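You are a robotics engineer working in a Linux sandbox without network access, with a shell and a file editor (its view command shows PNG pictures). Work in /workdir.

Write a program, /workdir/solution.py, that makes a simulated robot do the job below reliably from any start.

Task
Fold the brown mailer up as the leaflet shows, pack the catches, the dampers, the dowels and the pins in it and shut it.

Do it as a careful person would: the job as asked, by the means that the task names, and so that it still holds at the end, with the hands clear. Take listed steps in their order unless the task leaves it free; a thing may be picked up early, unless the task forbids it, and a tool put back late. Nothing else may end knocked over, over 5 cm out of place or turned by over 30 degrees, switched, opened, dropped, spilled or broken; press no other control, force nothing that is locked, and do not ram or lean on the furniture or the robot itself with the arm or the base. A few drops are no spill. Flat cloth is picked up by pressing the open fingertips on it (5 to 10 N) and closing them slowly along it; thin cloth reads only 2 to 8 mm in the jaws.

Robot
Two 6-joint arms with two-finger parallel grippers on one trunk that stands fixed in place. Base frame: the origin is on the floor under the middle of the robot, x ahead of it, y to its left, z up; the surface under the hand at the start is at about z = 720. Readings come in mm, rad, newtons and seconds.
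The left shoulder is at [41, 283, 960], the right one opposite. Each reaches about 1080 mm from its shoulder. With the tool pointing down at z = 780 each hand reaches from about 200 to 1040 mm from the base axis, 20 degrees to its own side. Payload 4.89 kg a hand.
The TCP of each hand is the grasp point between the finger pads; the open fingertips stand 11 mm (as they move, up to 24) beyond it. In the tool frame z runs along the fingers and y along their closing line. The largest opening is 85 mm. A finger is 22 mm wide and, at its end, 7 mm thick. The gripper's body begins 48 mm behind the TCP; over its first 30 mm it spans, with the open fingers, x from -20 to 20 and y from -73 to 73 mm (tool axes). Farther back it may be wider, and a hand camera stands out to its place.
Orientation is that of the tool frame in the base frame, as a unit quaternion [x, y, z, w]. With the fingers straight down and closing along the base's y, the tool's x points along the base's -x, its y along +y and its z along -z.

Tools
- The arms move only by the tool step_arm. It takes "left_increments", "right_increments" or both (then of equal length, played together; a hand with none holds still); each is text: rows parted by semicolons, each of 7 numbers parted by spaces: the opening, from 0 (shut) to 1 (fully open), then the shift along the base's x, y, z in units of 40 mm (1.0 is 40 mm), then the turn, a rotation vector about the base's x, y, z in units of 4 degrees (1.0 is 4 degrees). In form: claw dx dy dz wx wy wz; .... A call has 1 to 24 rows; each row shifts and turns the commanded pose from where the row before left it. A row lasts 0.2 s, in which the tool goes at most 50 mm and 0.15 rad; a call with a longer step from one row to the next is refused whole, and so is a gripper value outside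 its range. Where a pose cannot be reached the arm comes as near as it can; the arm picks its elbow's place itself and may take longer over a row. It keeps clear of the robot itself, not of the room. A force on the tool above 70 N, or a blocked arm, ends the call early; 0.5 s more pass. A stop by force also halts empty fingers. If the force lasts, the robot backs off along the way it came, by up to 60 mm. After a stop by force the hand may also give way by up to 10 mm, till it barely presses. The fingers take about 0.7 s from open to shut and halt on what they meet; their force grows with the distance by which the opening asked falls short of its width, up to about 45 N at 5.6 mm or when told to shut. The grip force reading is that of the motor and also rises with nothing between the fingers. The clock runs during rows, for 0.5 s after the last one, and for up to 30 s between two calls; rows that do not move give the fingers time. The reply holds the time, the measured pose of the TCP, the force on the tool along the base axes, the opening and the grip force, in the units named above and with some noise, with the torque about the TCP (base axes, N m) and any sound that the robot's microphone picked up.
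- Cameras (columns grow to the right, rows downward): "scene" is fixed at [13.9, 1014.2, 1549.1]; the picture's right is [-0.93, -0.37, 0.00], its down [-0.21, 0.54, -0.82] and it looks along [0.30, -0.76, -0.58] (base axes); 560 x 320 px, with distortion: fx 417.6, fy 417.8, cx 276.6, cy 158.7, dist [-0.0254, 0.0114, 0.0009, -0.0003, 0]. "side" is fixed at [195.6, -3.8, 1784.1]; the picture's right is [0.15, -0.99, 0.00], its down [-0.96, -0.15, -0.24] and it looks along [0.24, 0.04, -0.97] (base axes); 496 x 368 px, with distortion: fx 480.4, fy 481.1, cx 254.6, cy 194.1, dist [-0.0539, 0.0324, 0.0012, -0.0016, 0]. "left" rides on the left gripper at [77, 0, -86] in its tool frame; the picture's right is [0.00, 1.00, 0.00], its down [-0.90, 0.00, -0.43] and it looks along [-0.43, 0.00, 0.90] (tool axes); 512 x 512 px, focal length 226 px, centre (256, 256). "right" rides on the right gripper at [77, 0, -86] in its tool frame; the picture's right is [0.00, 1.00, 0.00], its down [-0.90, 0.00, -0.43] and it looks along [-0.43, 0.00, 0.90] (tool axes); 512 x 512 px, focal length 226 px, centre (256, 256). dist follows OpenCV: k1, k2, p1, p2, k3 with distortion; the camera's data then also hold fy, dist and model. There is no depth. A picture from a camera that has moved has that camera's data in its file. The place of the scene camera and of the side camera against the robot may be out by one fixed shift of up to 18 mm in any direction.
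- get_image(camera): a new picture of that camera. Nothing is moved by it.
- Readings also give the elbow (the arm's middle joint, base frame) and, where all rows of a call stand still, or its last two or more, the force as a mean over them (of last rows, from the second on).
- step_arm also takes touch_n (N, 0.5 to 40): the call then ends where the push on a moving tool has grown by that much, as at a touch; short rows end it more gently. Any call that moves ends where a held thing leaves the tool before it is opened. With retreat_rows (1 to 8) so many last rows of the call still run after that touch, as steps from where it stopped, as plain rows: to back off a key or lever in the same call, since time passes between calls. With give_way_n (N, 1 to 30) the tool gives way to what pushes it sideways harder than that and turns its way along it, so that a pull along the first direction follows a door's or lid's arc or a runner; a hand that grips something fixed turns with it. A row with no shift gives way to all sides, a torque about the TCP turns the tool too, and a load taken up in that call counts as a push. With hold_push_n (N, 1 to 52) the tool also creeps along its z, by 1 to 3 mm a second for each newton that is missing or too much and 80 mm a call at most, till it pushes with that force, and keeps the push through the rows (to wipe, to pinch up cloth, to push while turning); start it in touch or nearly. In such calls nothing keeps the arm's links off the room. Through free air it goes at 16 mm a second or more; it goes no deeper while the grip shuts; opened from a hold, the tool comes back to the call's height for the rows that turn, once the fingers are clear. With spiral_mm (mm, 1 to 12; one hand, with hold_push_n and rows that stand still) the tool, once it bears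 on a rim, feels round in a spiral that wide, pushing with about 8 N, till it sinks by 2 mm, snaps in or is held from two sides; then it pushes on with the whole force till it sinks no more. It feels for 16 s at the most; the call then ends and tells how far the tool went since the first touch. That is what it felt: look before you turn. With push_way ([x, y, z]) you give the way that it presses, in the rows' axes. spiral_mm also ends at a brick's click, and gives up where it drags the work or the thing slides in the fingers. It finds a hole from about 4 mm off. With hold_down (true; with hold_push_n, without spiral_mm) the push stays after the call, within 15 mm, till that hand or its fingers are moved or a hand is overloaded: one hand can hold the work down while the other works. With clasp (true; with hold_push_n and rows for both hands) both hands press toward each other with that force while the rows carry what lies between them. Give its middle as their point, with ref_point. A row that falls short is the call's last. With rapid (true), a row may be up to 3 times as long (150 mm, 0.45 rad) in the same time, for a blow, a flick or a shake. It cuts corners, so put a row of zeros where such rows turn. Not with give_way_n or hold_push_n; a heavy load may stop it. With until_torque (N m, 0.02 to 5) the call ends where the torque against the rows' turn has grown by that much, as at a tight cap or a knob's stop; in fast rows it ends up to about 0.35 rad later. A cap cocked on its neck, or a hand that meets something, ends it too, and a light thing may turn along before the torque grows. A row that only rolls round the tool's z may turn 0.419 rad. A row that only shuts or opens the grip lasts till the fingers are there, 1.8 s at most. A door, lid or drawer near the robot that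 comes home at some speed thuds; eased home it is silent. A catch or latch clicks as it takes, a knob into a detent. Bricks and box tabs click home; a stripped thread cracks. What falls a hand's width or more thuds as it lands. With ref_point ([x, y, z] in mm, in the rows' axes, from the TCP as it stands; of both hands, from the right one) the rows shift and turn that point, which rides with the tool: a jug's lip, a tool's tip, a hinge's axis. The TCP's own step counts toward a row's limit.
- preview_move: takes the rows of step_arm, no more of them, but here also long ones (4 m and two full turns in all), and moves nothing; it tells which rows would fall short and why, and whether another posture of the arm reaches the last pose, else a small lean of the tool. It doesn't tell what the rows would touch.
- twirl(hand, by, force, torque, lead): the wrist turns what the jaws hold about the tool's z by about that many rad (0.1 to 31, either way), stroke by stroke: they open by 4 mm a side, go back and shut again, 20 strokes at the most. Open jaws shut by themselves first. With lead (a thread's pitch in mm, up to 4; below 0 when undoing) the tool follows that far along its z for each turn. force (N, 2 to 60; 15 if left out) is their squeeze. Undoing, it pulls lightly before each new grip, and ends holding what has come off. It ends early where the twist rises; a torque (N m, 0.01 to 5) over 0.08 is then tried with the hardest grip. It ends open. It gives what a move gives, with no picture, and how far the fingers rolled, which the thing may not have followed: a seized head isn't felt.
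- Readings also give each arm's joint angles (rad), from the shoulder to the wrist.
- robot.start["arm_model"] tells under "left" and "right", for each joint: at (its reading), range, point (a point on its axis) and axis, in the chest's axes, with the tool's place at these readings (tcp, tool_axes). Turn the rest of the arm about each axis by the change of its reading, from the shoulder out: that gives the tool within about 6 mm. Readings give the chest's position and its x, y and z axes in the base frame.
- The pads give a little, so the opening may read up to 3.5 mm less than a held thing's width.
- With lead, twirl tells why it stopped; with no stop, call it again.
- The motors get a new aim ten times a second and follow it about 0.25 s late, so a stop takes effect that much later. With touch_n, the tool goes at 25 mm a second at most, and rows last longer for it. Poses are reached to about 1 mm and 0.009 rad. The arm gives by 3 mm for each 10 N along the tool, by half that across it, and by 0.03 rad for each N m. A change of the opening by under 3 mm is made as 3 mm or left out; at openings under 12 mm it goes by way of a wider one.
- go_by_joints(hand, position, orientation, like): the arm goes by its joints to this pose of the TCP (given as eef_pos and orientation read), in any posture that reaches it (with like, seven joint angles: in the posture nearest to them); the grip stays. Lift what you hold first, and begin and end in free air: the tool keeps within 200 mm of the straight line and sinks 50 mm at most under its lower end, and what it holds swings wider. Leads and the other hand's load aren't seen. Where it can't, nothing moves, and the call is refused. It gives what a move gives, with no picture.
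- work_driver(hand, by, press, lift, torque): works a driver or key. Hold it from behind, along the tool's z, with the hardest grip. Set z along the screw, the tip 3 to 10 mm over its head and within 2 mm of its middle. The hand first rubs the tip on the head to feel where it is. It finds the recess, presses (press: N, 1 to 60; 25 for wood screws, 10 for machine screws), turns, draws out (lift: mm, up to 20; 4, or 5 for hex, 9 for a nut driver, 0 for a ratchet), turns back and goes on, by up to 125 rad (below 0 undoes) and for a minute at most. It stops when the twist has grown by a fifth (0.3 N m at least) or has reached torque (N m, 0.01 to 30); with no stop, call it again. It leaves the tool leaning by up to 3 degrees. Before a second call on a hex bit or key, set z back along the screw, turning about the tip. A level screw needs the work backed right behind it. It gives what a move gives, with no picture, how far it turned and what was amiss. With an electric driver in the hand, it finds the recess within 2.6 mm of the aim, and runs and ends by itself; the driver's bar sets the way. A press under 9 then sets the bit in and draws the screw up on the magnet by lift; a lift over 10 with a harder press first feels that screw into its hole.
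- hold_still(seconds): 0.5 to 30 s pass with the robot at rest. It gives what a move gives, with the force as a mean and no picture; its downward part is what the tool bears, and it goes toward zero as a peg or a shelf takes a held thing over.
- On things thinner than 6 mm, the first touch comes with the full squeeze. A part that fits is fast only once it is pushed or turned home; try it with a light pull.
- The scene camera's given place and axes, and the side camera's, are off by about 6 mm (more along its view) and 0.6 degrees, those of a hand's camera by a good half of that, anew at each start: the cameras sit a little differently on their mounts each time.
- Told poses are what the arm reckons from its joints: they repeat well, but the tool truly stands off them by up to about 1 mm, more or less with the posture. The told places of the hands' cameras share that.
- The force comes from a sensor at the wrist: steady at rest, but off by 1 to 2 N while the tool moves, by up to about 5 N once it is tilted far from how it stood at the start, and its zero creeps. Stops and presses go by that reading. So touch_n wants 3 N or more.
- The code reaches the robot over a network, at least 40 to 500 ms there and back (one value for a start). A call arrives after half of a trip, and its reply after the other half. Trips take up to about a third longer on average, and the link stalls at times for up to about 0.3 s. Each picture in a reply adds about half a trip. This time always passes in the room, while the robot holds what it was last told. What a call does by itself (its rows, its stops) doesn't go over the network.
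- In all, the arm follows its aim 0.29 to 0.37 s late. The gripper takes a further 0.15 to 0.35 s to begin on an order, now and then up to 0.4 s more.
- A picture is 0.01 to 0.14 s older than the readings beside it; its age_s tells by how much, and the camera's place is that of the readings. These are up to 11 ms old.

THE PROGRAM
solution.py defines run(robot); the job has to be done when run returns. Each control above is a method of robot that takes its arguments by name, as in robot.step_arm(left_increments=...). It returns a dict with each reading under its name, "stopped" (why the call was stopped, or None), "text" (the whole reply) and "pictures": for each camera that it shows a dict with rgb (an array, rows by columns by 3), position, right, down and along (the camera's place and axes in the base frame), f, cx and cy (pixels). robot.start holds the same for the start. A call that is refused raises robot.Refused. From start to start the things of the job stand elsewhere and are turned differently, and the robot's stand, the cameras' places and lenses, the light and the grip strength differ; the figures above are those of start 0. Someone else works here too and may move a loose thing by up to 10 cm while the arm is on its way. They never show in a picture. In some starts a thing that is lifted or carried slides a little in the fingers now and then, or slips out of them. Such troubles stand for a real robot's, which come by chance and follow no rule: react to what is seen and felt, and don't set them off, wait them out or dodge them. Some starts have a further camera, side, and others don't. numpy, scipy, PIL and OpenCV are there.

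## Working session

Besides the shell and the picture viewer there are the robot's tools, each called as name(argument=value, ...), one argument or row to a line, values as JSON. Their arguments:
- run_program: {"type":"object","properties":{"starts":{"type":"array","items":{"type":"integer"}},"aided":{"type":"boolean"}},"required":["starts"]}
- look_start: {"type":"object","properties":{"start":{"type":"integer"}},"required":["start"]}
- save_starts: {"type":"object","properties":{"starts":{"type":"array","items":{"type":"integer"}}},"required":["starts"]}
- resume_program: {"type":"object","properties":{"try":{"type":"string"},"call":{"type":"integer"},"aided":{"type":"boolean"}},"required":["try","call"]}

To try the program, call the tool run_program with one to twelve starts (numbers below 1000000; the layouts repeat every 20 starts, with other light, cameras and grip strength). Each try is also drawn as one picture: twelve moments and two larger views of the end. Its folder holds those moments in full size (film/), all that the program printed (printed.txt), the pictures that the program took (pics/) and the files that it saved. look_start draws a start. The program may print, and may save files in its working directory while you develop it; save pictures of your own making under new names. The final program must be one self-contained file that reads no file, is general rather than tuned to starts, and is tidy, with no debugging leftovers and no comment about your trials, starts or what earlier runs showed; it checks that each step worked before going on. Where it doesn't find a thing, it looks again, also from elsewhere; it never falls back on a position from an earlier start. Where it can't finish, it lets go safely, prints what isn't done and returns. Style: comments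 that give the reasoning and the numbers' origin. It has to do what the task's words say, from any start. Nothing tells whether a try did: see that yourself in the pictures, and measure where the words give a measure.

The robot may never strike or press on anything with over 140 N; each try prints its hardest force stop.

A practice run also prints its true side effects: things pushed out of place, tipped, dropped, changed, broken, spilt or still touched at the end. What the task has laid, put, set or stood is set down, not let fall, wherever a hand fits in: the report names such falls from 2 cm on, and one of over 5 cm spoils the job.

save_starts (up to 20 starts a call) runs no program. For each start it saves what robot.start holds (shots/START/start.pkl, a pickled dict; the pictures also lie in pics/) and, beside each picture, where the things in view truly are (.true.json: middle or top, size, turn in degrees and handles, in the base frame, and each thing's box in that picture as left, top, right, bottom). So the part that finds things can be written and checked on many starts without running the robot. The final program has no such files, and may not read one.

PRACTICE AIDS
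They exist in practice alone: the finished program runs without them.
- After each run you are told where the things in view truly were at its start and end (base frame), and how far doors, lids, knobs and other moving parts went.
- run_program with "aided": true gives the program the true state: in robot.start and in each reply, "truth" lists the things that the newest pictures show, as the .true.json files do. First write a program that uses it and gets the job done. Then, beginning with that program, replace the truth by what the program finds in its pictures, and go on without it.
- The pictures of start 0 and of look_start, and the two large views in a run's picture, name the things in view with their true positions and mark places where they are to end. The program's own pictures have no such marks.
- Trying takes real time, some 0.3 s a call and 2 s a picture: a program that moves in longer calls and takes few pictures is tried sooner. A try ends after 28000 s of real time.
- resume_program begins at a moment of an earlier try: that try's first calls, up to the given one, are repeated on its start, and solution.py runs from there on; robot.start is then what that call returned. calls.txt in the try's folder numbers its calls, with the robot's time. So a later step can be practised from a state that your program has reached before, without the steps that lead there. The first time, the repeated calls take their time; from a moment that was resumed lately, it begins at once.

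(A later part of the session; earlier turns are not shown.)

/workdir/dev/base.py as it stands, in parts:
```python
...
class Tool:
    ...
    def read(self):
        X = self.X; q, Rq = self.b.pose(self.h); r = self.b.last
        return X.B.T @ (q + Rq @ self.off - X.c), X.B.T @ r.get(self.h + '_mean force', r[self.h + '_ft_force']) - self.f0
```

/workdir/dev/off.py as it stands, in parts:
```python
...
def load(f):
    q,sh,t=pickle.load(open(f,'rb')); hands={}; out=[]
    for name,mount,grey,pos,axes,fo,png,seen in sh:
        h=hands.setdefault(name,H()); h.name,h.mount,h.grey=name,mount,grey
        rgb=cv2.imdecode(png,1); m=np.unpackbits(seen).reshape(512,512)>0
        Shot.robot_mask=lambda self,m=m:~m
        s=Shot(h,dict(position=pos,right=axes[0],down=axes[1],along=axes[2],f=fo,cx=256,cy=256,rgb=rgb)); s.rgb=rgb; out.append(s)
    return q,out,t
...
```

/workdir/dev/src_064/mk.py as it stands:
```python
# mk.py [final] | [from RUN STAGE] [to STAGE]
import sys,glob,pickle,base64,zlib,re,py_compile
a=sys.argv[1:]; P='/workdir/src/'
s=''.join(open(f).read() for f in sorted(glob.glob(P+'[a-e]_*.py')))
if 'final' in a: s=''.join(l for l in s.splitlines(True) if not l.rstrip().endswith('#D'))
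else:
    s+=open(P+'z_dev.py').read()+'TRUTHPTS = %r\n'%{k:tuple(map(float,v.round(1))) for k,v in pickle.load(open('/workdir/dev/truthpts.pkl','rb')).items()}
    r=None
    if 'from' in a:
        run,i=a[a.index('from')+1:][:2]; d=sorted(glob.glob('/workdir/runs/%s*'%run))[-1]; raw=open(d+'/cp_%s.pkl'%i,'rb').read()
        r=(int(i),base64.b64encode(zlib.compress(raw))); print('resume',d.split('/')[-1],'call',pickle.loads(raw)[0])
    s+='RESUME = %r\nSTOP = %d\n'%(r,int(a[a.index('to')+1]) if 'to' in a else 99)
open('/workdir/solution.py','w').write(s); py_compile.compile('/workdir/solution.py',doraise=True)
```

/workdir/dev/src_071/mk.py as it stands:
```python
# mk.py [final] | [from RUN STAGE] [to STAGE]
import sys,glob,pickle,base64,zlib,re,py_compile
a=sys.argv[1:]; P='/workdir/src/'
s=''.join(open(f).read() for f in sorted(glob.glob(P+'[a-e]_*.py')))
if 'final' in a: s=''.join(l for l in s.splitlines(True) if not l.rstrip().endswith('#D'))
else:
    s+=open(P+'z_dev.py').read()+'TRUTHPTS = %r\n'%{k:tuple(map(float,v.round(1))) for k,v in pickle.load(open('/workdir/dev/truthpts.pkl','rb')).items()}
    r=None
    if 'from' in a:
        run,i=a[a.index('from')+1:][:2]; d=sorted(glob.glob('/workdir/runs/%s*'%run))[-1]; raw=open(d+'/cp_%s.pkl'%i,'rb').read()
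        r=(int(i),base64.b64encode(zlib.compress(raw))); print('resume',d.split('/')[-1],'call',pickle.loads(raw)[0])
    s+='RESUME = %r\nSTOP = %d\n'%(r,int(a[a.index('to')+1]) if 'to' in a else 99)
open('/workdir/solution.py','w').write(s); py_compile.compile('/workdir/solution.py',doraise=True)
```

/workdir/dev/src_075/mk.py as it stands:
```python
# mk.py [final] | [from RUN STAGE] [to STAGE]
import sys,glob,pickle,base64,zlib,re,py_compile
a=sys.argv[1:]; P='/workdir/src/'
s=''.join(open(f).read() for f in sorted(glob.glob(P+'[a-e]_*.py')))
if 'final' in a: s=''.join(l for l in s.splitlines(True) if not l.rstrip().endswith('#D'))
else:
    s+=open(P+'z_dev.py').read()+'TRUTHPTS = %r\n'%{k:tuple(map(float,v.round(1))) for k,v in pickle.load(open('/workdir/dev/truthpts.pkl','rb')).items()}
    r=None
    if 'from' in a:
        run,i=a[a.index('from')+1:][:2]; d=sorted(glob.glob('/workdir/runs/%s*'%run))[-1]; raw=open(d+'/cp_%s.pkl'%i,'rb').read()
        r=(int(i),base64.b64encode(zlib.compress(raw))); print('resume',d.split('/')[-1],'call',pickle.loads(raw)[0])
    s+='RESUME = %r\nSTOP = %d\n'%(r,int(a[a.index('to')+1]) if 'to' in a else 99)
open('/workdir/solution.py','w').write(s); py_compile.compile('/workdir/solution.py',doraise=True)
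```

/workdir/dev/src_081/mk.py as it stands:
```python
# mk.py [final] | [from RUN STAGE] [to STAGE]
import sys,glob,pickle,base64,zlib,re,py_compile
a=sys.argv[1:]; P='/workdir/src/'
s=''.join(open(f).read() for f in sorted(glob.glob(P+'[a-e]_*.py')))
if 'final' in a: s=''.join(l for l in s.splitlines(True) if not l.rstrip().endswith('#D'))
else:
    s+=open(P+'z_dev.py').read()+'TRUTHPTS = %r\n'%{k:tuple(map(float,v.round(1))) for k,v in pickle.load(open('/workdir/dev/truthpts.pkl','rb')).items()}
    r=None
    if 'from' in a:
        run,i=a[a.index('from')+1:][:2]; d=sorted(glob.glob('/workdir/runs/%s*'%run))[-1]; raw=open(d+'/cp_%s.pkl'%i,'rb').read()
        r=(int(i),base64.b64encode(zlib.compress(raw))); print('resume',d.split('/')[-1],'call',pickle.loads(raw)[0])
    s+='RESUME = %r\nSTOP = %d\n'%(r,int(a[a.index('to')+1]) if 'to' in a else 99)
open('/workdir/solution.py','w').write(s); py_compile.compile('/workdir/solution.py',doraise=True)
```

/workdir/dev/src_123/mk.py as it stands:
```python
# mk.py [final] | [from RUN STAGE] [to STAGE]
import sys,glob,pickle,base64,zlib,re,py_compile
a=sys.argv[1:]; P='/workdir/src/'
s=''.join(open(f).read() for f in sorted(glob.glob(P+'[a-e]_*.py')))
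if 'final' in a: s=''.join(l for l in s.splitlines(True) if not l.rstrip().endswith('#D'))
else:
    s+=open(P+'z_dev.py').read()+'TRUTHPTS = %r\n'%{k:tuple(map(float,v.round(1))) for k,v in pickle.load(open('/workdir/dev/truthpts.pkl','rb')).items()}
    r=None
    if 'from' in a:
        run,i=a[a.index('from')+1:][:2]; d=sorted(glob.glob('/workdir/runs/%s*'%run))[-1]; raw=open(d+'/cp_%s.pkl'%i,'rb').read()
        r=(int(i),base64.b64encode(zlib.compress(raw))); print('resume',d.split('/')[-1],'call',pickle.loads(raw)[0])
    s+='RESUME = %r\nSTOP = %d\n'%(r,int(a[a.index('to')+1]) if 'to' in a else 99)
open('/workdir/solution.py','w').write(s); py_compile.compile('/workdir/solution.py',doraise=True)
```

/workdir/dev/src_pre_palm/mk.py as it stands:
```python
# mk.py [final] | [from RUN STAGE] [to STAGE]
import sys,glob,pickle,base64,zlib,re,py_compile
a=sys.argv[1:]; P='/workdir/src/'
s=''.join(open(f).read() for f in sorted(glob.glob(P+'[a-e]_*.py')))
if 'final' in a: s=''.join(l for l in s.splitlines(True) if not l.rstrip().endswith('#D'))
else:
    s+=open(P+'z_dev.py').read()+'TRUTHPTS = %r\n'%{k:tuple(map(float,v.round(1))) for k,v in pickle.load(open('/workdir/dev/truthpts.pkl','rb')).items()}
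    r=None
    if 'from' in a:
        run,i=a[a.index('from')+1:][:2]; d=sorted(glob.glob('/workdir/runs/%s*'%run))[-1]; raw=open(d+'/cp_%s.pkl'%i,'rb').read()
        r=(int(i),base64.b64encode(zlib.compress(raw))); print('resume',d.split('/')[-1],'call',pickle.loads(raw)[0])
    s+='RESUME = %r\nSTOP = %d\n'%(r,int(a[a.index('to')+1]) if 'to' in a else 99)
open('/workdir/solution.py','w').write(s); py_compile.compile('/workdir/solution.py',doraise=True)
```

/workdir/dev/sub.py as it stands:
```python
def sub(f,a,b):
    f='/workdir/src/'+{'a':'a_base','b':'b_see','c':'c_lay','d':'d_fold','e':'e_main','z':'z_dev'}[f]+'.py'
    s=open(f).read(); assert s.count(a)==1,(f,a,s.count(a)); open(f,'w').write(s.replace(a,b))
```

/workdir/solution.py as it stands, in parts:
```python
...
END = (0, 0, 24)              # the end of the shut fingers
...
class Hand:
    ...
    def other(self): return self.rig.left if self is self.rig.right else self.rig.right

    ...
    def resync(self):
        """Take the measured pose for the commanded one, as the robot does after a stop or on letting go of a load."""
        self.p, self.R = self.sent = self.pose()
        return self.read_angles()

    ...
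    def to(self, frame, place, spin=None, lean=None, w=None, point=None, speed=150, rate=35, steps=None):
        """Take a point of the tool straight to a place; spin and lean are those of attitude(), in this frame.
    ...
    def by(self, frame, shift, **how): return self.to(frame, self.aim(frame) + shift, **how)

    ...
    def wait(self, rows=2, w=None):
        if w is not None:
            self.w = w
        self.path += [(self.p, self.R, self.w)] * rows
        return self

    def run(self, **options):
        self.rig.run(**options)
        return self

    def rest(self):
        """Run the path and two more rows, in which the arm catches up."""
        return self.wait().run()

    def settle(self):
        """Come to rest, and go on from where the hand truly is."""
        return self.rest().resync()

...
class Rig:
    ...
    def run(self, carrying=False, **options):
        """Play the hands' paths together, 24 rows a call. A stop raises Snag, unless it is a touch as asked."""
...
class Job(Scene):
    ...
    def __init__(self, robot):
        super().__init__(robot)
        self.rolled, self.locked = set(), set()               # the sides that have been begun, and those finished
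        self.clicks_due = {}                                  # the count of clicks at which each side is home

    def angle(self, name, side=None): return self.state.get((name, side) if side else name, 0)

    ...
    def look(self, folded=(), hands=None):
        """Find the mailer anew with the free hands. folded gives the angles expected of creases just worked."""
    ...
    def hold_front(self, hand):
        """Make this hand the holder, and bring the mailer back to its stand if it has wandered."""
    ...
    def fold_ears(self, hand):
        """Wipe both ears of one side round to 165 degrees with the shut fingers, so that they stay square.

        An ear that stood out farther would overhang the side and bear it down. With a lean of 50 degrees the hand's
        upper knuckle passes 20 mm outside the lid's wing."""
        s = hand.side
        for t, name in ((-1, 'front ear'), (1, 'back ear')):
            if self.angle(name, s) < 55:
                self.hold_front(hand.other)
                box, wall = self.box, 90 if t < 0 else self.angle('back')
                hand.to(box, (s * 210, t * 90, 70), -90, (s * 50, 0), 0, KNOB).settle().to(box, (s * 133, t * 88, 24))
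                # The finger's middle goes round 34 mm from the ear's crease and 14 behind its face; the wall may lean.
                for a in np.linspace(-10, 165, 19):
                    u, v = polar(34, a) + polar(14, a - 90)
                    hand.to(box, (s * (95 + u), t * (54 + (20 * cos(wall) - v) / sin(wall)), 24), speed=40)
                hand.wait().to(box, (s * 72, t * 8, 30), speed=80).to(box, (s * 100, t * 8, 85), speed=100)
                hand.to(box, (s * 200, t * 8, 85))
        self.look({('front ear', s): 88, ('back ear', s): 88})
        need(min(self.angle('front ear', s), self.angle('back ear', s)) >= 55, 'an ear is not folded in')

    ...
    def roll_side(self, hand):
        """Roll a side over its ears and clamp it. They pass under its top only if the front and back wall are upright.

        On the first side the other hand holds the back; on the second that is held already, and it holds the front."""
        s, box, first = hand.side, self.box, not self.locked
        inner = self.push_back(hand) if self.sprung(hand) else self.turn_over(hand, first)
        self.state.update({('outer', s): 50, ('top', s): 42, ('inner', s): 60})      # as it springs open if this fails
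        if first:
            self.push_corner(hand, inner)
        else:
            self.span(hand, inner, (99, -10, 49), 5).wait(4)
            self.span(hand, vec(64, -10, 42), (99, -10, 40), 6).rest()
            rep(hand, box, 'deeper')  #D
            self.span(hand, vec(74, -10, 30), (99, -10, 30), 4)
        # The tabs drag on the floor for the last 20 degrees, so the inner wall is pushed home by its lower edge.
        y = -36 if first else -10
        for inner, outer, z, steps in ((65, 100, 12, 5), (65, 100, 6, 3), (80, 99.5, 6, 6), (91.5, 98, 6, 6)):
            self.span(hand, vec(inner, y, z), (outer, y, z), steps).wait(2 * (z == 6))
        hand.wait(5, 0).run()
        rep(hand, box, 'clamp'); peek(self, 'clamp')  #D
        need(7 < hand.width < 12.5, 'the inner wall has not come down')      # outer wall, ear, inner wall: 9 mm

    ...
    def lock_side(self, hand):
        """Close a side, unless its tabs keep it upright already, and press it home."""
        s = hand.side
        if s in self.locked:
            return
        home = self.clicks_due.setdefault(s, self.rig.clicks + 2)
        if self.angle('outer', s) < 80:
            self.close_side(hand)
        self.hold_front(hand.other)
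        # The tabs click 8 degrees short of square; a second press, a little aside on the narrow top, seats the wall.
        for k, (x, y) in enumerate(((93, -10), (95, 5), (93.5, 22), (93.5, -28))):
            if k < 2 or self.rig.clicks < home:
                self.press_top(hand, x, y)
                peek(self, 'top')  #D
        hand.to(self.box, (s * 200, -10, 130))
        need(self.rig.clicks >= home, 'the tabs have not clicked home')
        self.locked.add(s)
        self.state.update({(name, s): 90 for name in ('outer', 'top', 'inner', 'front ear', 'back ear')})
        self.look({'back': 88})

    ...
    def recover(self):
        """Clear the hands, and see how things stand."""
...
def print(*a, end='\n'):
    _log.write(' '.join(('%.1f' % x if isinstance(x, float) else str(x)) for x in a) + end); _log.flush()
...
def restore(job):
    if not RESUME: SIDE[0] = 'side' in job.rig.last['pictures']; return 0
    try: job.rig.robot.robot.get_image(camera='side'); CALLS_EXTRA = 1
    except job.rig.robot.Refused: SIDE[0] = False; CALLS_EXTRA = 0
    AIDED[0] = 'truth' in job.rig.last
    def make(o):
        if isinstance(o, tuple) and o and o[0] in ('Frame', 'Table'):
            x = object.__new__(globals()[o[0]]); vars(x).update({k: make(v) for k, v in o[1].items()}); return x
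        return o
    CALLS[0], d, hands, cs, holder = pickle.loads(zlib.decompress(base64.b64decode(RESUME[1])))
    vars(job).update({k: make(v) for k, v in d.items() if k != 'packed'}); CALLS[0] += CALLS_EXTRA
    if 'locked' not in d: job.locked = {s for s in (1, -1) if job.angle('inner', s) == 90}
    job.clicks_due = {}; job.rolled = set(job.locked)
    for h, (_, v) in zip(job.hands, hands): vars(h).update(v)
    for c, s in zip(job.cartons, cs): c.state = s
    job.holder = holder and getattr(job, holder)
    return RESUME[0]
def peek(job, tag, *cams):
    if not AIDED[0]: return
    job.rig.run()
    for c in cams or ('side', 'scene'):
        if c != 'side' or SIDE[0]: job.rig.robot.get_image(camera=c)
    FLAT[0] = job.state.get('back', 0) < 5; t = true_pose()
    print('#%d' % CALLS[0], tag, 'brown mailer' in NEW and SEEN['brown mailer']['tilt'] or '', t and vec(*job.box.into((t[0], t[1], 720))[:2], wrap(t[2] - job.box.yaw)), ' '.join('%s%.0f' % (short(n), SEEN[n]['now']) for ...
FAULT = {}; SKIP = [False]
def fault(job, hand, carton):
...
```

```bash
cd /workdir && for f in runs/*/log.txt; do n=$(grep -o "click" $f | wc -l); if grep -q "== 8" $f && grep -q "== 6" $f; then echo -n "$(basename $(dirname $f)):$n "; fi; done; echo; grep -h "heard" runs/122_*/log.txt runs/071_*/log.txt | cut -c1-100 | head -40
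```

```text
051_start0:2 055_start23:2 055_start27:2 055_start34:2 058_start21:4 058_start23:4 058_start27:4 058_start29:4 058_start32:4 058_start35:4 060_start25:4 060_start27:4 060_start28:4 060_start30:4 060_start39:4 061_start24:4 061_start26:4 061_start30:4 061_start31:4 061_start39:4 062_start22:4 062_start24:4 062_start26:4 062_start33:4 062_start36:4 062_start37:4 063_start36:4 064_start40:4 064_start41:4 064_start43:4 064_start45:4 064_start46:4 064_start49:4 064_start50:4 064_start58:4 071_start61:4 071_start63:4 071_start64:4 071_start65:4 071_start66:4 071_start69:4 077_start119:4 122_start141:4 122_start150:4 122_start3:4 
NOTE #128 ['heard: click, click']
NOTE #161 ['heard: click, click']
NOTE #195 ['heard: click, click']
NOTE #227 ['heard: click, click']
NOTE #162 ['heard: click, click']
NOTE #195 ['heard: click, click']
NOTE #125 ['heard: click, click']
NOTE #156 ['heard: click, click']
NOTE #175 ['heard: click, click']
NOTE #203 ['heard: click, click']
NOTE #173 ['heard: click, click']
NOTE #201 ['heard: click, click']
NOTE #171 ['heard: click, click']
NOTE #200 ['heard: click, click']
NOTE #150 ['heard: click, click']
NOTE #180 ['heard: click, click']
NOTE #156 ['heard: click, click']
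NOTE #184 ['heard: click, click']
```

```bash
cd /workdir && python3 - <<'EOF'
exec(open('/workdir/dev/sub.py').read())
sub('d','''        self.clicks_due = {}                                  # the count of clicks at which each side is home
''','')
sub('d','''        home = self.clicks_due.setdefault(s, self.rig.clicks + 2)
''','''        home = 2 * len(self.locked) + 2                       # each tab clicks once, and nothing else does
''')
sub('z',"job.clicks_due = {}; job.rolled","job.rig.clicks = 2 * len(job.locked); job.rolled")
# fault injection (dev only)
sub('d','''                self.hold_front(hand.other)
                box, wall = self.box, 90 if t < 0 else self.angle('back')
''','''                self.hold_front(hand.other)
                if INJECT.pop('lift', 0): hand.other.by(self.box, (0, 0, 11), speed=20).rest()  #D
                box, wall = self.box, 90 if t < 0 else self.angle('back')
''')
sub('d','''        s, box, first = hand.side, self.box, not self.locked
''','''        s, box, first = hand.side, self.box, not self.locked
        if INJECT.pop(('flat', s), 0): hand.to(box, (s * 185, -10, 130), -90, (0, 0), 0, END).settle().to(box, (s * 185, -10, 70)).to(box, (s * 195, -10, 7), speed=30).wait().by(box, (0, 0, 120)).run(); peek(self, 'flattened')  #D
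''')
sub('z','FAULT = {}; SKIP = [False]','FAULT = {}; SKIP = [False]; INJECT = {}')
EOF
python3 src/mk.py from 122_start3 3 to 8 && echo "INJECT.update({'lift': 1, ('flat', -1): 1})" >> solution.py
```

```text
resume 122_start3 call 85
```

resume_program(
  try="122_start3",
  call=85,
  aided=true,
)

```text
start 3: the program ran to its end; ended at 581 s after 133 calls; force stops 0; side effects: wr box front is still touched; picture: runs/131_start3/film.png
truly, at the start (base frame, mm): brown mailer middle [453.0, -140.0, 721.0], turned -45.0 degrees; catches middle [408.0, 297.0, 729.0], turned -27.0 degrees; brown mailer inside top [455.0, -137.0, 723.0], turned -45.0 degrees; dampers middle [530.0, 266.0, 729.0], turned 44.0 degrees; dowels middle [493.0, -481.0, 729.0], turned -1.0 degrees; pins middle [392.0, -318.0, 729.0], turned -58.0 degrees; brown mailer right front ear middle [480.0, -280.0, 721.0], turned to -0.0 degrees (shut 90.0, open 0.0); brown mailer right wall top middle [564.0, -250.0, 721.0], turned to 0.0 degrees (shut 90.0, open 0.0); brown mailer right inner wall middle [585.0, -272.0, 721.0], turned to 0.0 degrees (shut 90.0, open 0.0); brown mailer right outer wall middle [542.0, -229.0, 721.0], turned to -0.0 degrees (shut 90.0, open 0.0); brown mailer tuck flap middle [620.0, 29.0, 721.0], turned to -0.0 degrees (shut 90.0, open 0.0); brown mailer right back ear middle [593.0, -166.0, 721.0], turned to 0.0 degrees (shut 90.0, open 0.0); brown mailer front wall middle [395.0, -197.0, 721.0], turned to 0.0 degrees (shut 90.0, open 0.0); brown mailer lid middle [567.0, -25.0, 721.0], turned to -0.0 degrees (shut 90.0, open 0.0); brown mailer left lid wing middle [491.0, 51.0, 721.0], turned to 0.0 degrees (shut 90.0, open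 0.0); brown mailer right lid wing middle [643.0, -100.0, 721.0], turned to 0.0 degrees (shut 90.0, open 0.0)
truly, at the end (base frame, mm): brown mailer middle [474.0, -3.0, 722.0], turned -90.0 degrees; catches middle [474.0, 425.0, 729.0], turned -89.0 degrees; brown mailer inside top [478.0, -3.0, 723.0], turned -90.0 degrees; dampers middle [595.0, 325.0, 729.0], turned 90.0 degrees; dowels middle [493.0, -481.0, 729.0], turned -1.0 degrees; pins middle [578.0, -394.0, 729.0], turned -90.0 degrees; brown mailer front wall middle [421.0, -2.0, 749.0], turned to 90.2 degrees (shut 90.0, open 0.0); brown mailer right inner wall middle [474.0, -94.0, 750.0], turned to 92.2 degrees (shut 90.0, open 0.0); brown mailer right wall top middle [474.0, -98.0, 777.0], turned to 87.0 degrees (shut 90.0, open 0.0); brown mailer right outer wall middle [474.0, -101.0, 749.0], turned to 89.5 degrees (shut 90.0, open 0.0); brown mailer right back ear middle [504.0, -98.0, 748.0], turned to 89.5 degrees (shut 90.0, open 0.0); brown mailer back wall middle [529.0, -3.0, 749.0], turned to 89.4 degrees (shut 90.0, open 0.0); brown mailer lid middle [529.0, -3.0, 829.0], turned to 0.4 degrees (shut 90.0, open 0.0); brown mailer left front ear middle [445.0, 93.0, 748.0], turned to 89.5 degrees (shut 90.0, open 0.0); brown mailer right lid wing middle [528.0, -110.0, 830.0], turned to 0.1 degrees (shut 90.0, open 0.0); brown mailer left inner wall middle [475.0, 89.0, 749.0], turned to 86.7 degrees (shut 90.0, open 0.0)
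truly, parts that move: brown mailer right front ear turns from 90 (shut) to 0 (open) degrees: -0 at the start, -0.1 to 165.7 on the way, 89.5 at the end; brown mailer right wall top turns from 90 (shut) to 0 (open) degrees: 0 at the start, 0 to 99.6 on the way, 87 at the end; brown mailer right inner wall turns from 90 (shut) to 0 (open) degrees: 0 at the start, 0 to 109.4 on the way, 92.2 at the end; brown mailer right outer wall turns from 90 (shut) to 0 (open) degrees: -0 at the start, -0.6 to 90.5 on the way, 89.5 at the end; brown mailer tuck flap turns from 90 (shut) to 0 (open) degrees: -0 at the start, -0.9 to 0.1 on the way, -0.9 at the end; brown mailer right back ear turns from 90 (shut) to 0 (open) degrees: 0 at the start, -0.1 to 161.7 on the way, 89.5 at the end; brown mailer front wall turns from 90 (shut) to 0 (open) degrees: 0 at the start, -0.6 to 108.9 on the way, 90.2 at the end; brown mailer lid turns from 90 (shut) to 0 (open) degrees: -0 at the start, -0.4 to 2.8 on the way, 0.4 at the end
```

```bash
cd /workdir && cat $(ls -d runs/* | tail -1)/log.txt | grep -v "^  [lr] " | cut -c1-200
```

```text
== 3 folding the left ears at call 86
#93 look [469.6  -0.9 -90. ] ag 0.85 [-1.2 -0.2 -0.3] Ba54 Lfe90 Lbe90 Lo7 | BW58 FW84 LBE87 LFE87
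== 4 folding the right ears at call 93
#98 look [471.5  -3.5 -89.7] ag 0.99 [ 1.5  0.4 -0.7] Fr66 
#106 look [472.   -2.2 -89.9] ag 0.98 [ 1.3  0.1 -0.1] Rfe90 Rbe90 | FW90 RBE85 RFE87
== 5 raising the right side at call 106
#111 rock 22 [ -1.2 -12.3   0.3] FW78
#116 look [471.1  -2.  -89.9] ag 0.98 [ 1.4 -0.  -0.3] Ro43 | FW90 ROW40
== 6 raising the left side at call 116
#121 look [474.9  -1.7 -90.5] ag 0.97 [ 0.7  0.9 -0.5] Fr67 | RIW4 RWT5
#128 rock 22 [  0.7 -11.9   0.6] FW78
#133 look [473.8  -3.8 -90.3] ag 0.96 [ 0.8 -0.2 -0.3] Lo43 | FW90
== 7 locking the sides at call 133
sag 59.4
#143 look [474.7  -3.  -90.3] ag 0.98 [-0.   0.7 -0.3] Fr66 Ba88 | BW88 LIW4 LWT5
#151 deeper  [-0.4  0.2  0.5] FW87 RBE90 RFE90 RIW22 ROW90 RWT100
NOTE #152 ['r7 (right hand): the held thing left the tool]
#156 clamp  [-0.4  1.2  0.5] FW82 RIW109 RWT71
#163 tilted  [-0.9  0.2  0.4] FW90 LOW40 RIW101 RWT78
NOTE #164 ['heard: click, click']
#166 palm  [-0.6 -0.1  0.1] RIW97 RWT83
#172 top  [-0.6 -0.1  0.1] RIW93 RWT87
#177 top  [-0.6 -0.1  0.1] 
#179 look [474.2  -3.3 -90.4] ag 0.96 [ 0.9 -0.6 -0.3]  
#184 look [474.9  -3.8 -90.6] ag 0.96 [ 1.4  0.4 -0.4]  
#190 flattened  [-1.3 -0.9  0.3] LIW12
#198 clamp  [-0.6 -1.   0.1] LBE90 LFE90 LIW105 LOW90 LWT75
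NOTE #200 ['heard: click, click']
#202 tilted  [-0.2 -0.  -0.6] LIW97 LWT82
#205 palm  [-0.5 -0.  -0.5] LIW96 LWT84
#211 top  [-1.2 -0.8  0.3] LIW87 LWT92
#216 top  [-1.2 -1.   0.1] 
#218 look [474.1  -3.4 -90.7] ag 0.91 [ 0.7  0.1 -0.5]  
== 8 packing the catches at call 218
```

```bash
cd /workdir && python3 src/mk.py to 3
```

```text
(no output)
```

run_program(
  starts=[174],
  aided=true,
)

```text
start 174: the program ran to its end; ended at 244 s after 98 calls; force stops 0; side effects: wr box front is still touched; picture: runs/132_start174/film.png
truly, at the start (base frame, mm): brown mailer middle [490.0, 51.0, 721.0], turned 32.0 degrees; catches middle [653.0, 255.0, 729.0], turned -97.0 degrees; brown mailer inside top [488.0, 55.0, 723.0], turned 32.0 degrees; dampers middle [553.0, 400.0, 729.0], turned 102.0 degrees; dowels middle [391.0, -332.0, 729.0], turned -75.0 degrees; pins middle [543.0, -248.0, 729.0], turned -6.0 degrees; brown mailer right lid wing middle [496.0, 245.0, 721.0], turned to 0.0 degrees (shut 90.0, open 0.0); mailer leaflet middle [844.0, -23.0, 853.0], turned -90.0 degrees; brown mailer right back ear middle [549.0, 182.0, 721.0], turned to 0.0 degrees (shut 90.0, open 0.0); brown mailer right inner wall middle [649.0, 150.0, 721.0], turned to 0.0 degrees (shut 90.0, open 0.0); brown mailer right wall top middle [624.0, 134.0, 721.0], turned to 0.0 degrees (shut 90.0, open 0.0); brown mailer right outer wall middle [597.0, 117.0, 721.0], turned to -0.0 degrees (shut 90.0, open 0.0); brown mailer front wall middle [533.0, -18.0, 721.0], turned to 0.0 degrees (shut 90.0, open 0.0); brown mailer left front ear middle [432.0, -79.0, 721.0], turned to -0.0 degrees (shut 90.0, open 0.0); brown mailer tuck flap middle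 [365.0, 253.0, 721.0], turned to -0.0 degrees (shut 90.0, open 0.0); brown mailer lid middle [405.0, 188.0, 721.0], turned to -0.0 degrees (shut 90.0, open 0.0)
truly, at the end (base frame, mm): brown mailer middle [471.0, 1.0, 722.0], turned -90.0 degrees; catches middle [676.0, 287.0, 729.0], turned -90.0 degrees; brown mailer inside top [475.0, 1.0, 723.0], turned -90.0 degrees; dampers middle [553.0, 400.0, 729.0], turned 102.0 degrees; dowels middle [476.0, -413.0, 729.0], turned -90.0 degrees; pins middle [618.0, -313.0, 729.0], turned -90.0 degrees; brown mailer front wall middle [417.0, 1.0, 749.0], turned to 90.0 degrees (shut 90.0, open 0.0); brown mailer right front ear middle [416.0, -118.0, 748.0], turned to -0.3 degrees (shut 90.0, open 0.0); brown mailer right outer wall middle [470.0, -125.0, 722.0], turned to 0.1 degrees (shut 90.0, open 0.0); brown mailer back wall middle [539.0, 1.0, 745.0], turned to 57.7 degrees (shut 90.0, open 0.0); brown mailer left front ear middle [417.0, 119.0, 748.0], turned to -0.2 degrees (shut 90.0, open 0.0); brown mailer right wall top middle [470.0, -156.0, 722.0], turned to 0.2 degrees (shut 90.0, open 0.0); brown mailer right back ear middle [538.0, -118.0, 744.0], turned to 0.4 degrees (shut 90.0, open 0.0); brown mailer left lid wing middle [583.0, 108.0, 813.0], turned to 0.1 degrees (shut 90.0, open 0.0); brown mailer left outer wall middle [471.0, 127.0, 721.0], turned to 0.0 degrees (shut 90.0, open 0.0); brown mailer lid middle [582.0, 1.0, 812.0], turned to -0.4 degrees (shut 90.0, open 0.0)
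truly, parts that move: brown mailer right lid wing turns from 90 (shut) to 0 (open) degrees: 0 at the start, 0 to 0.2 on the way, 0.2 at the end; brown mailer right back ear turns from 90 (shut) to 0 (open) degrees: 0 at the start, -0.3 to 0.4 on the way, 0.4 at the end; brown mailer right inner wall turns from 90 (shut) to 0 (open) degrees: 0 at the start, 0 to 0 on the way, 0 at the end; brown mailer right wall top turns from 90 (shut) to 0 (open) degrees: 0 at the start, 0 to 0.2 on the way, 0.2 at the end; brown mailer right outer wall turns from 90 (shut) to 0 (open) degrees: -0 at the start, -0.2 to 2.9 on the way, 0.1 at the end; brown mailer front wall turns from 90 (shut) to 0 (open) degrees: 0 at the start, -1.2 to 109.2 on the way, 90 at the end; brown mailer left front ear turns from 90 (shut) to 0 (open) degrees: -0 at the start, -0.2 to -0 on the way, -0.2 at the end; brown mailer tuck flap turns from 90 (shut) to 0 (open) degrees: -0 at the start, -0 to -0 on the way, -0 at the end
```

```bash
cd /workdir && cat $(ls -d runs/* | tail -1)/log.txt | tail -12 | cut -c1-200
```

```text
#62 review [468.9  -1.  -88.2] ag 0.99 [ 0.2 -1.4  0. ]  
== 2 raising the back and front walls at call 62
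  l press [0.4 2.4 8.4] F [-1. -0. 21.] 0.0 g16
  r table [ 1.9 -1.8  0.9] F [1. 0. 2.] 60.0 g0
  r edge [ 2.1 -3.9  0.6] F [-2. -9.  4.] 62.1 g4
  r lifted [ 3.1 -7.   0.6] F [  2. -15.   4.] 62.8 g7
  r floor [ 3.1 -1.2 -0.9] F [ 0. -2.  0.] 3.2 g21
  r floor [ 2.6 -1.2  1.5] F [1. 4. 6.] 3.2 g21
  r front wall [-0.6  0.5 -0.2] F [ 1. -0. -0.] 2.8 g21
  r front wall [-0.1  0.3  0.8] F [1. 0. 4.] 2.8 g21
#98 look [469.9   0.2 -90.2] ag 0.94 [ 0.5 -0.9 -0.1] Ba57 | BW58 FW90
== 3 folding the left ears at call 98
```

```bash
cd /workdir && python3 src/mk.py from 132_start174 3 to 8 && cat >> solution.py <<'EOF'
_restore = restore
def restore(job):
    k = _restore(job)
    for h in job.hands: h.resync()
    job.right.by(job.box, (0, 0, -.7))
    job.state = {**job.stand.state, 'front': 90}
    job.look({'back': 65})
    return k
EOF
```

```text
resume 132_start174 call 98
```

resume_program(
  try="124_start174",
  call=93,
  aided=true,
)

```text
start 174: the program ran to its end; ended at 563 s after 132 calls; force stops 0; side effects: wr box front is still touched; picture: runs/133_start174/film.png
truly, at the start (base frame, mm): brown mailer middle [490.0, 51.0, 721.0], turned 32.0 degrees; catches middle [653.0, 255.0, 729.0], turned -97.0 degrees; brown mailer inside top [488.0, 55.0, 723.0], turned 32.0 degrees; dampers middle [553.0, 400.0, 729.0], turned 102.0 degrees; dowels middle [391.0, -332.0, 729.0], turned -75.0 degrees; pins middle [543.0, -248.0, 729.0], turned -6.0 degrees; brown mailer right lid wing middle [496.0, 245.0, 721.0], turned to 0.0 degrees (shut 90.0, open 0.0); mailer leaflet middle [844.0, -23.0, 853.0], turned -90.0 degrees; brown mailer right back ear middle [549.0, 182.0, 721.0], turned to 0.0 degrees (shut 90.0, open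 0.0); brown mailer right inner wall middle [649.0, 150.0, 721.0], turned to 0.0 degrees (shut 90.0, open 0.0); brown mailer right wall top middle [624.0, 134.0, 721.0], turned to 0.0 degrees (shut 90.0, open 0.0); brown mailer right outer wall middle [597.0, 117.0, 721.0], turned to -0.0 degrees (shut 90.0, open 0.0); brown mailer front wall middle [533.0, -18.0, 721.0], turned to 0.0 degrees (shut 90.0, open 0.0); brown mailer left front ear middle [432.0, -79.0, 721.0], turned to -0.0 degrees (shut 90.0, open 0.0); brown mailer tuck flap middle [365.0, 253.0, 721.0], turned to -0.0 degrees (shut 90.0, open 0.0); brown mailer lid middle [405.0, 188.0, 721.0], turned to -0.0 degrees (shut 90.0, open 0.0)
truly, at the end (base frame, mm): brown mailer middle [476.0, -2.0, 722.0], turned -89.0 degrees; catches middle [659.0, 287.0, 729.0], turned -90.0 degrees; brown mailer inside top [480.0, -2.0, 723.0], turned -89.0 degrees; dampers middle [553.0, 400.0, 729.0], turned 102.0 degrees; dowels middle [459.0, -413.0, 729.0], turned -90.0 degrees; pins middle [579.0, -333.0, 729.0], turned -90.0 degrees; brown mailer front wall middle [422.0, -3.0, 749.0], turned to 90.1 degrees (shut 90.0, open 0.0); brown mailer right inner wall middle [477.0, -94.0, 750.0], turned to 93.4 degrees (shut 90.0, open 0.0); brown mailer right wall top middle [477.0, -97.0, 777.0], turned to 86.2 degrees (shut 90.0, open 0.0); brown mailer right outer wall middle [477.0, -101.0, 749.0], turned to 89.5 degrees (shut 90.0, open 0.0); brown mailer right back ear middle [507.0, -97.0, 748.0], turned to 89.5 degrees (shut 90.0, open 0.0); brown mailer back wall middle [530.0, -2.0, 749.0], turned to 89.4 degrees (shut 90.0, open 0.0); brown mailer lid middle [531.0, -2.0, 829.0], turned to 0.3 degrees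 (shut 90.0, open 0.0); brown mailer left front ear middle [445.0, 93.0, 748.0], turned to 89.5 degrees (shut 90.0, open 0.0); brown mailer right lid wing middle [532.0, -109.0, 830.0], turned to 0.1 degrees (shut 90.0, open 0.0); brown mailer left inner wall middle [475.0, 89.0, 749.0], turned to 88.3 degrees (shut 90.0, open 0.0)
truly, parts that move: brown mailer right lid wing turns from 90 (shut) to 0 (open) degrees: 0 at the start, 0 to 0.1 on the way, 0.1 at the end; brown mailer right back ear turns from 90 (shut) to 0 (open) degrees: 0 at the start, -0.2 to 163.9 on the way, 89.5 at the end; brown mailer right inner wall turns from 90 (shut) to 0 (open) degrees: 0 at the start, 0 to 109.4 on the way, 93.4 at the end; brown mailer right wall top turns from 90 (shut) to 0 (open) degrees: 0 at the start, 0 to 99.1 on the way, 86.2 at the end; brown mailer right outer wall turns from 90 (shut) to 0 (open) degrees: -0 at the start, -0.2 to 90.5 on the way, 89.5 at the end; brown mailer front wall turns from 90 (shut) to 0 (open) degrees: 0 at the start, -0.8 to 103.6 on the way, 90.1 at the end; brown mailer left front ear turns from 90 (shut) to 0 (open) degrees: -0 at the start, -0 to 167.8 on the way, 89.5 at the end; brown mailer tuck flap turns from 90 (shut) to 0 (open) degrees: -0 at the start, -1.4 to 0.1 on the way, -1.3 at the end
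```

```bash
cd /workdir && cat $(ls -d runs/* | tail -1)/log.txt | grep -v "^  [lr] " | cut -c1-200
```

```text
#101 look [468.5  -0.9 -89.9] ag 0.88 [-0.2 -1.4 -0. ] Ba54 | BW59 FW84
== 3 folding the left ears at call 101
#107 look [469.4  -1.8 -89.8] ag 0.78 [-0.5 -0.5  0.1] Lfe90 Lbe90 | LBE86 LFE87
== 4 folding the right ears at call 107
#112 look [471.3  -2.5 -89.8] ag 0.96 [ 0.5 -0.7  0.2] Fr64 
#120 look [470.2  -1.6 -89.6] ag 0.99 [ 1.4 -1.7  0.3] Rfe90 Rbe90 | BW55 FW90 RBE86 RFE85
== 5 raising the right side at call 120
#125 rock 22 [ -0.6 -10.5  -0.1] FW78
#130 look [470.5  -1.6 -89.4] ag 0.97 [ 0.8 -1.5  0.5] Ro44 | FW90 ROW40
== 6 raising the left side at call 130
#135 look [476.8  -0.8 -89.9] ag 0.98 [-0.2 -0.2  0.1] Fr65 | RIW6 RWT6
#142 rock 22 [  0.8 -11.9   0.1] FW78
#147 look [476.2  -1.7 -89.7] ag 0.94 [ 0.1 -1.  -0.1] Lo41 | FW90 LOW40
== 7 locking the sides at call 147
sag 58.2
#157 look [476.6  -1.5 -89.6] ag 0.97 [-0.5 -0.4  0.4] Fr64 Ba89 | BW88 LIW6 LWT5
NOTE #163 ['r8 (right hand): the held thing left the tool]
#166 deeper  [-0.4  2.3  0.4] FW87 RBE90 RFE90 RIW26 ROW90 RWT99
#171 clamp  [-0.6  3.4  0.1] FW82 RIW109 RWT71
#178 tilted  [-0.8  0.3  0.3] FW90 RIW103 RWT77
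NOTE #179 ['heard: click, click']
#181 palm  [-0.8 -0.5  0. ] RIW96 RWT85
#187 top  [-1.  -0.5  0. ] RIW94
#192 top  [-1.  -0.5  0. ] 
#194 look [475.2  -0.9 -89.2] ag 0.96 [ 0.6 -0.9  0.4]  
#199 look [475.9  -1.1 -89.4] ag 0.95 [ 0.7 -0.3  0.2]  
NOTE #205 ['r16 (left hand): the held thing left the tool]
NOTE #207 ['r24 (left hand): the held thing left the tool]
NOTE #208 ['heard: click, click']
#210 clamp  [0.9 0.  0. ] LBE90 LFE90 LIW99 LOW90 LWT81
#214 tilted  [0.9 0.  0. ] LIW96 LWT85
#217 palm  [1.1 0.  0.1] LIW94 LWT86
#223 top  [1.1 0.  0.1] LIW88 LWT91
#228 top  [1.2 0.1 0.2] 
#230 look [474.7  -2.4 -89.5] ag 0.92 [ 0.1 -1.3 -0. ]  
== 8 packing the catches at call 230
```

```bash
cd /workdir && python3 src/mk.py from 132_start174 3 to 5 && cat >> solution.py <<'EOF'
_restore = restore
def restore(job):
    k = _restore(job)
    for h in job.hands: h.resync()
    job.right.by(job.box, (0, 0, -.7))
    job.state = {**job.stand.state, 'front': 90, 'back': 57}
    job.look({('front ear', -1): 88, ('back ear', -1): 88})
    print('ears', job.angle('front ear', -1), job.angle('back ear', -1))
    job.recover()
    return k
EOF
```

```text
resume 132_start174 call 98
```

resume_program(
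  try="124_start174",
  call=99,
  aided=true,
)

```text
start 174: the program ran to its end; ended at 345 s after 29 calls; force stops 0; side effects: wr box front is still touched; picture: runs/134_start174/film.png
truly, at the start (base frame, mm): brown mailer middle [490.0, 51.0, 721.0], turned 32.0 degrees; catches middle [653.0, 255.0, 729.0], turned -97.0 degrees; brown mailer inside top [488.0, 55.0, 723.0], turned 32.0 degrees; dampers middle [553.0, 400.0, 729.0], turned 102.0 degrees; dowels middle [391.0, -332.0, 729.0], turned -75.0 degrees; pins middle [543.0, -248.0, 729.0], turned -6.0 degrees; brown mailer right lid wing middle [496.0, 245.0, 721.0], turned to 0.0 degrees (shut 90.0, open 0.0); mailer leaflet middle [844.0, -23.0, 853.0], turned -90.0 degrees; brown mailer right back ear middle [549.0, 182.0, 721.0], turned to 0.0 degrees (shut 90.0, open 0.0); brown mailer right inner wall middle [649.0, 150.0, 721.0], turned to 0.0 degrees (shut 90.0, open 0.0); brown mailer right wall top middle [624.0, 134.0, 721.0], turned to 0.0 degrees (shut 90.0, open 0.0); brown mailer right outer wall middle [597.0, 117.0, 721.0], turned to -0.0 degrees (shut 90.0, open 0.0); brown mailer front wall middle [533.0, -18.0, 721.0], turned to 0.0 degrees (shut 90.0, open 0.0); brown mailer left front ear middle [432.0, -79.0, 721.0], turned to -0.0 degrees (shut 90.0, open 0.0); brown mailer tuck flap middle [365.0, 253.0, 721.0], turned to -0.0 degrees (shut 90.0, open 0.0); brown mailer lid middle [405.0, 188.0, 721.0], turned to -0.0 degrees (shut 90.0, open 0.0)
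truly, at the end (base frame, mm): brown mailer middle [478.0, -2.0, 722.0], turned -89.0 degrees; catches middle [659.0, 287.0, 729.0], turned -90.0 degrees; brown mailer inside top [482.0, -2.0, 723.0], turned -89.0 degrees; dampers middle [553.0, 400.0, 729.0], turned 102.0 degrees; dowels middle [459.0, -413.0, 729.0], turned -90.0 degrees; pins middle [579.0, -333.0, 729.0], turned -90.0 degrees; brown mailer front wall middle [424.0, -3.0, 749.0], turned to 89.9 degrees (shut 90.0, open 0.0); brown mailer left front ear middle [446.0, 94.0, 748.0], turned to 87.5 degrees (shut 90.0, open 0.0); brown mailer left outer wall middle [476.0, 124.0, 722.0], turned to 0.1 degrees (shut 90.0, open 0.0); brown mailer left back ear middle [525.0, 96.0, 756.0], turned to 85.1 degrees (shut 90.0, open 0.0); brown mailer back wall middle [547.0, -1.0, 744.0], turned to 56.0 degrees (shut 90.0, open 0.0); brown mailer left wall top middle [475.0, 155.0, 722.0], turned to 0.1 degrees (shut 90.0, open 0.0); brown mailer right front ear middle [449.0, -99.0, 748.0], turned to 85.8 degrees (shut 90.0, open 0.0); brown mailer left inner wall middle [475.0, 185.0, 722.0], turned to -0.0 degrees (shut 90.0, open 0.0); brown mailer right lid wing middle [594.0, -107.0, 811.0], turned to 0.1 degrees (shut 90.0, open 0.0); brown mailer right back ear middle [528.0, -98.0, 756.0], turned to 85.6 degrees (shut 90.0, open 0.0)
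truly, parts that move: brown mailer right lid wing turns from 90 (shut) to 0 (open) degrees: 0 at the start, 0 to 0.1 on the way, 0.1 at the end; brown mailer right back ear turns from 90 (shut) to 0 (open) degrees: 0 at the start, 0 to 163.3 on the way, 85.6 at the end; brown mailer right inner wall turns from 90 (shut) to 0 (open) degrees: 0 at the start, 0 to 0 on the way, -0 at the end; brown mailer right wall top turns from 90 (shut) to 0 (open) degrees: 0 at the start, 0 to 0.1 on the way, 0.1 at the end; brown mailer right outer wall turns from 90 (shut) to 0 (open) degrees: -0 at the start, -0 to 0.4 on the way, 0 at the end; brown mailer front wall turns from 90 (shut) to 0 (open) degrees: 0 at the start, 0 to 90 on the way, 89.9 at the end; brown mailer left front ear turns from 90 (shut) to 0 (open) degrees: -0 at the start, -0 to 167.3 on the way, 87.5 at the end; brown mailer tuck flap turns from 90 (shut) to 0 (open) degrees: -0 at the start, -0 to 0.1 on the way, 0.1 at the end
```

```bash
cd /workdir && cat $(ls -d runs/* | tail -1)/log.txt | grep -v "^  [lr] " | cut -c1-200
```

```text
#101 look [469.5  -1.9 -89.8] ag 0.87 [-0.8 -0.4  0.2] Ba59 Lfe90 Lbe90 | BW62 FW86 LBE61 LFE88
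ears 89.7 90.1
#108 look [472.5  -2.7 -89.5] ag 0.96 [ 0.7 -0.5  0.5] Fr64 Lbe75 
== 3 folding the left ears at call 108
#114 look [472.1  -2.9 -89.7] ag 0.96 [ 0.4 -0.9 -0.2] Ba58 Lbe90 | BW58 FW90 LBE85
== 4 folding the right ears at call 114
#119 look [477.7  -2.9 -89.1] ag 0.97 [ 0.8 -0.4 -0.1] Fr64 
#127 look [476.7  -2.8 -88.8] ag 0.98 [ 0.9 -1.3 -0.1] Rfe90 Rbe90 | RBE86 RFE86
== 5 raising the right side at call 127
```

```bash
cd /workdir; python3 - <<'EOF'
import cv2, numpy as np, pickle
ims=[]
for n in ('101','114'):
    q,shots,tr=pickle.load(open(f'/workdir/runs/134_start174/fit_{n}.pkl','rb'))
    raw=cv2.imdecode(shots[0][6],1)[:,:,::-1]
    a=cv2.imread(f'/workdir/runs/134_start174/fit_{n}.jpg')
    ims.append(np.hstack([raw[:400],a[:,:512]]))
cv2.imwrite('/tmp/w.png',cv2.resize(np.vstack(ims),None,fx=1.6,fy=1.6,interpolation=cv2.INTER_CUBIC))
EOF
```

```text
(no output)
```

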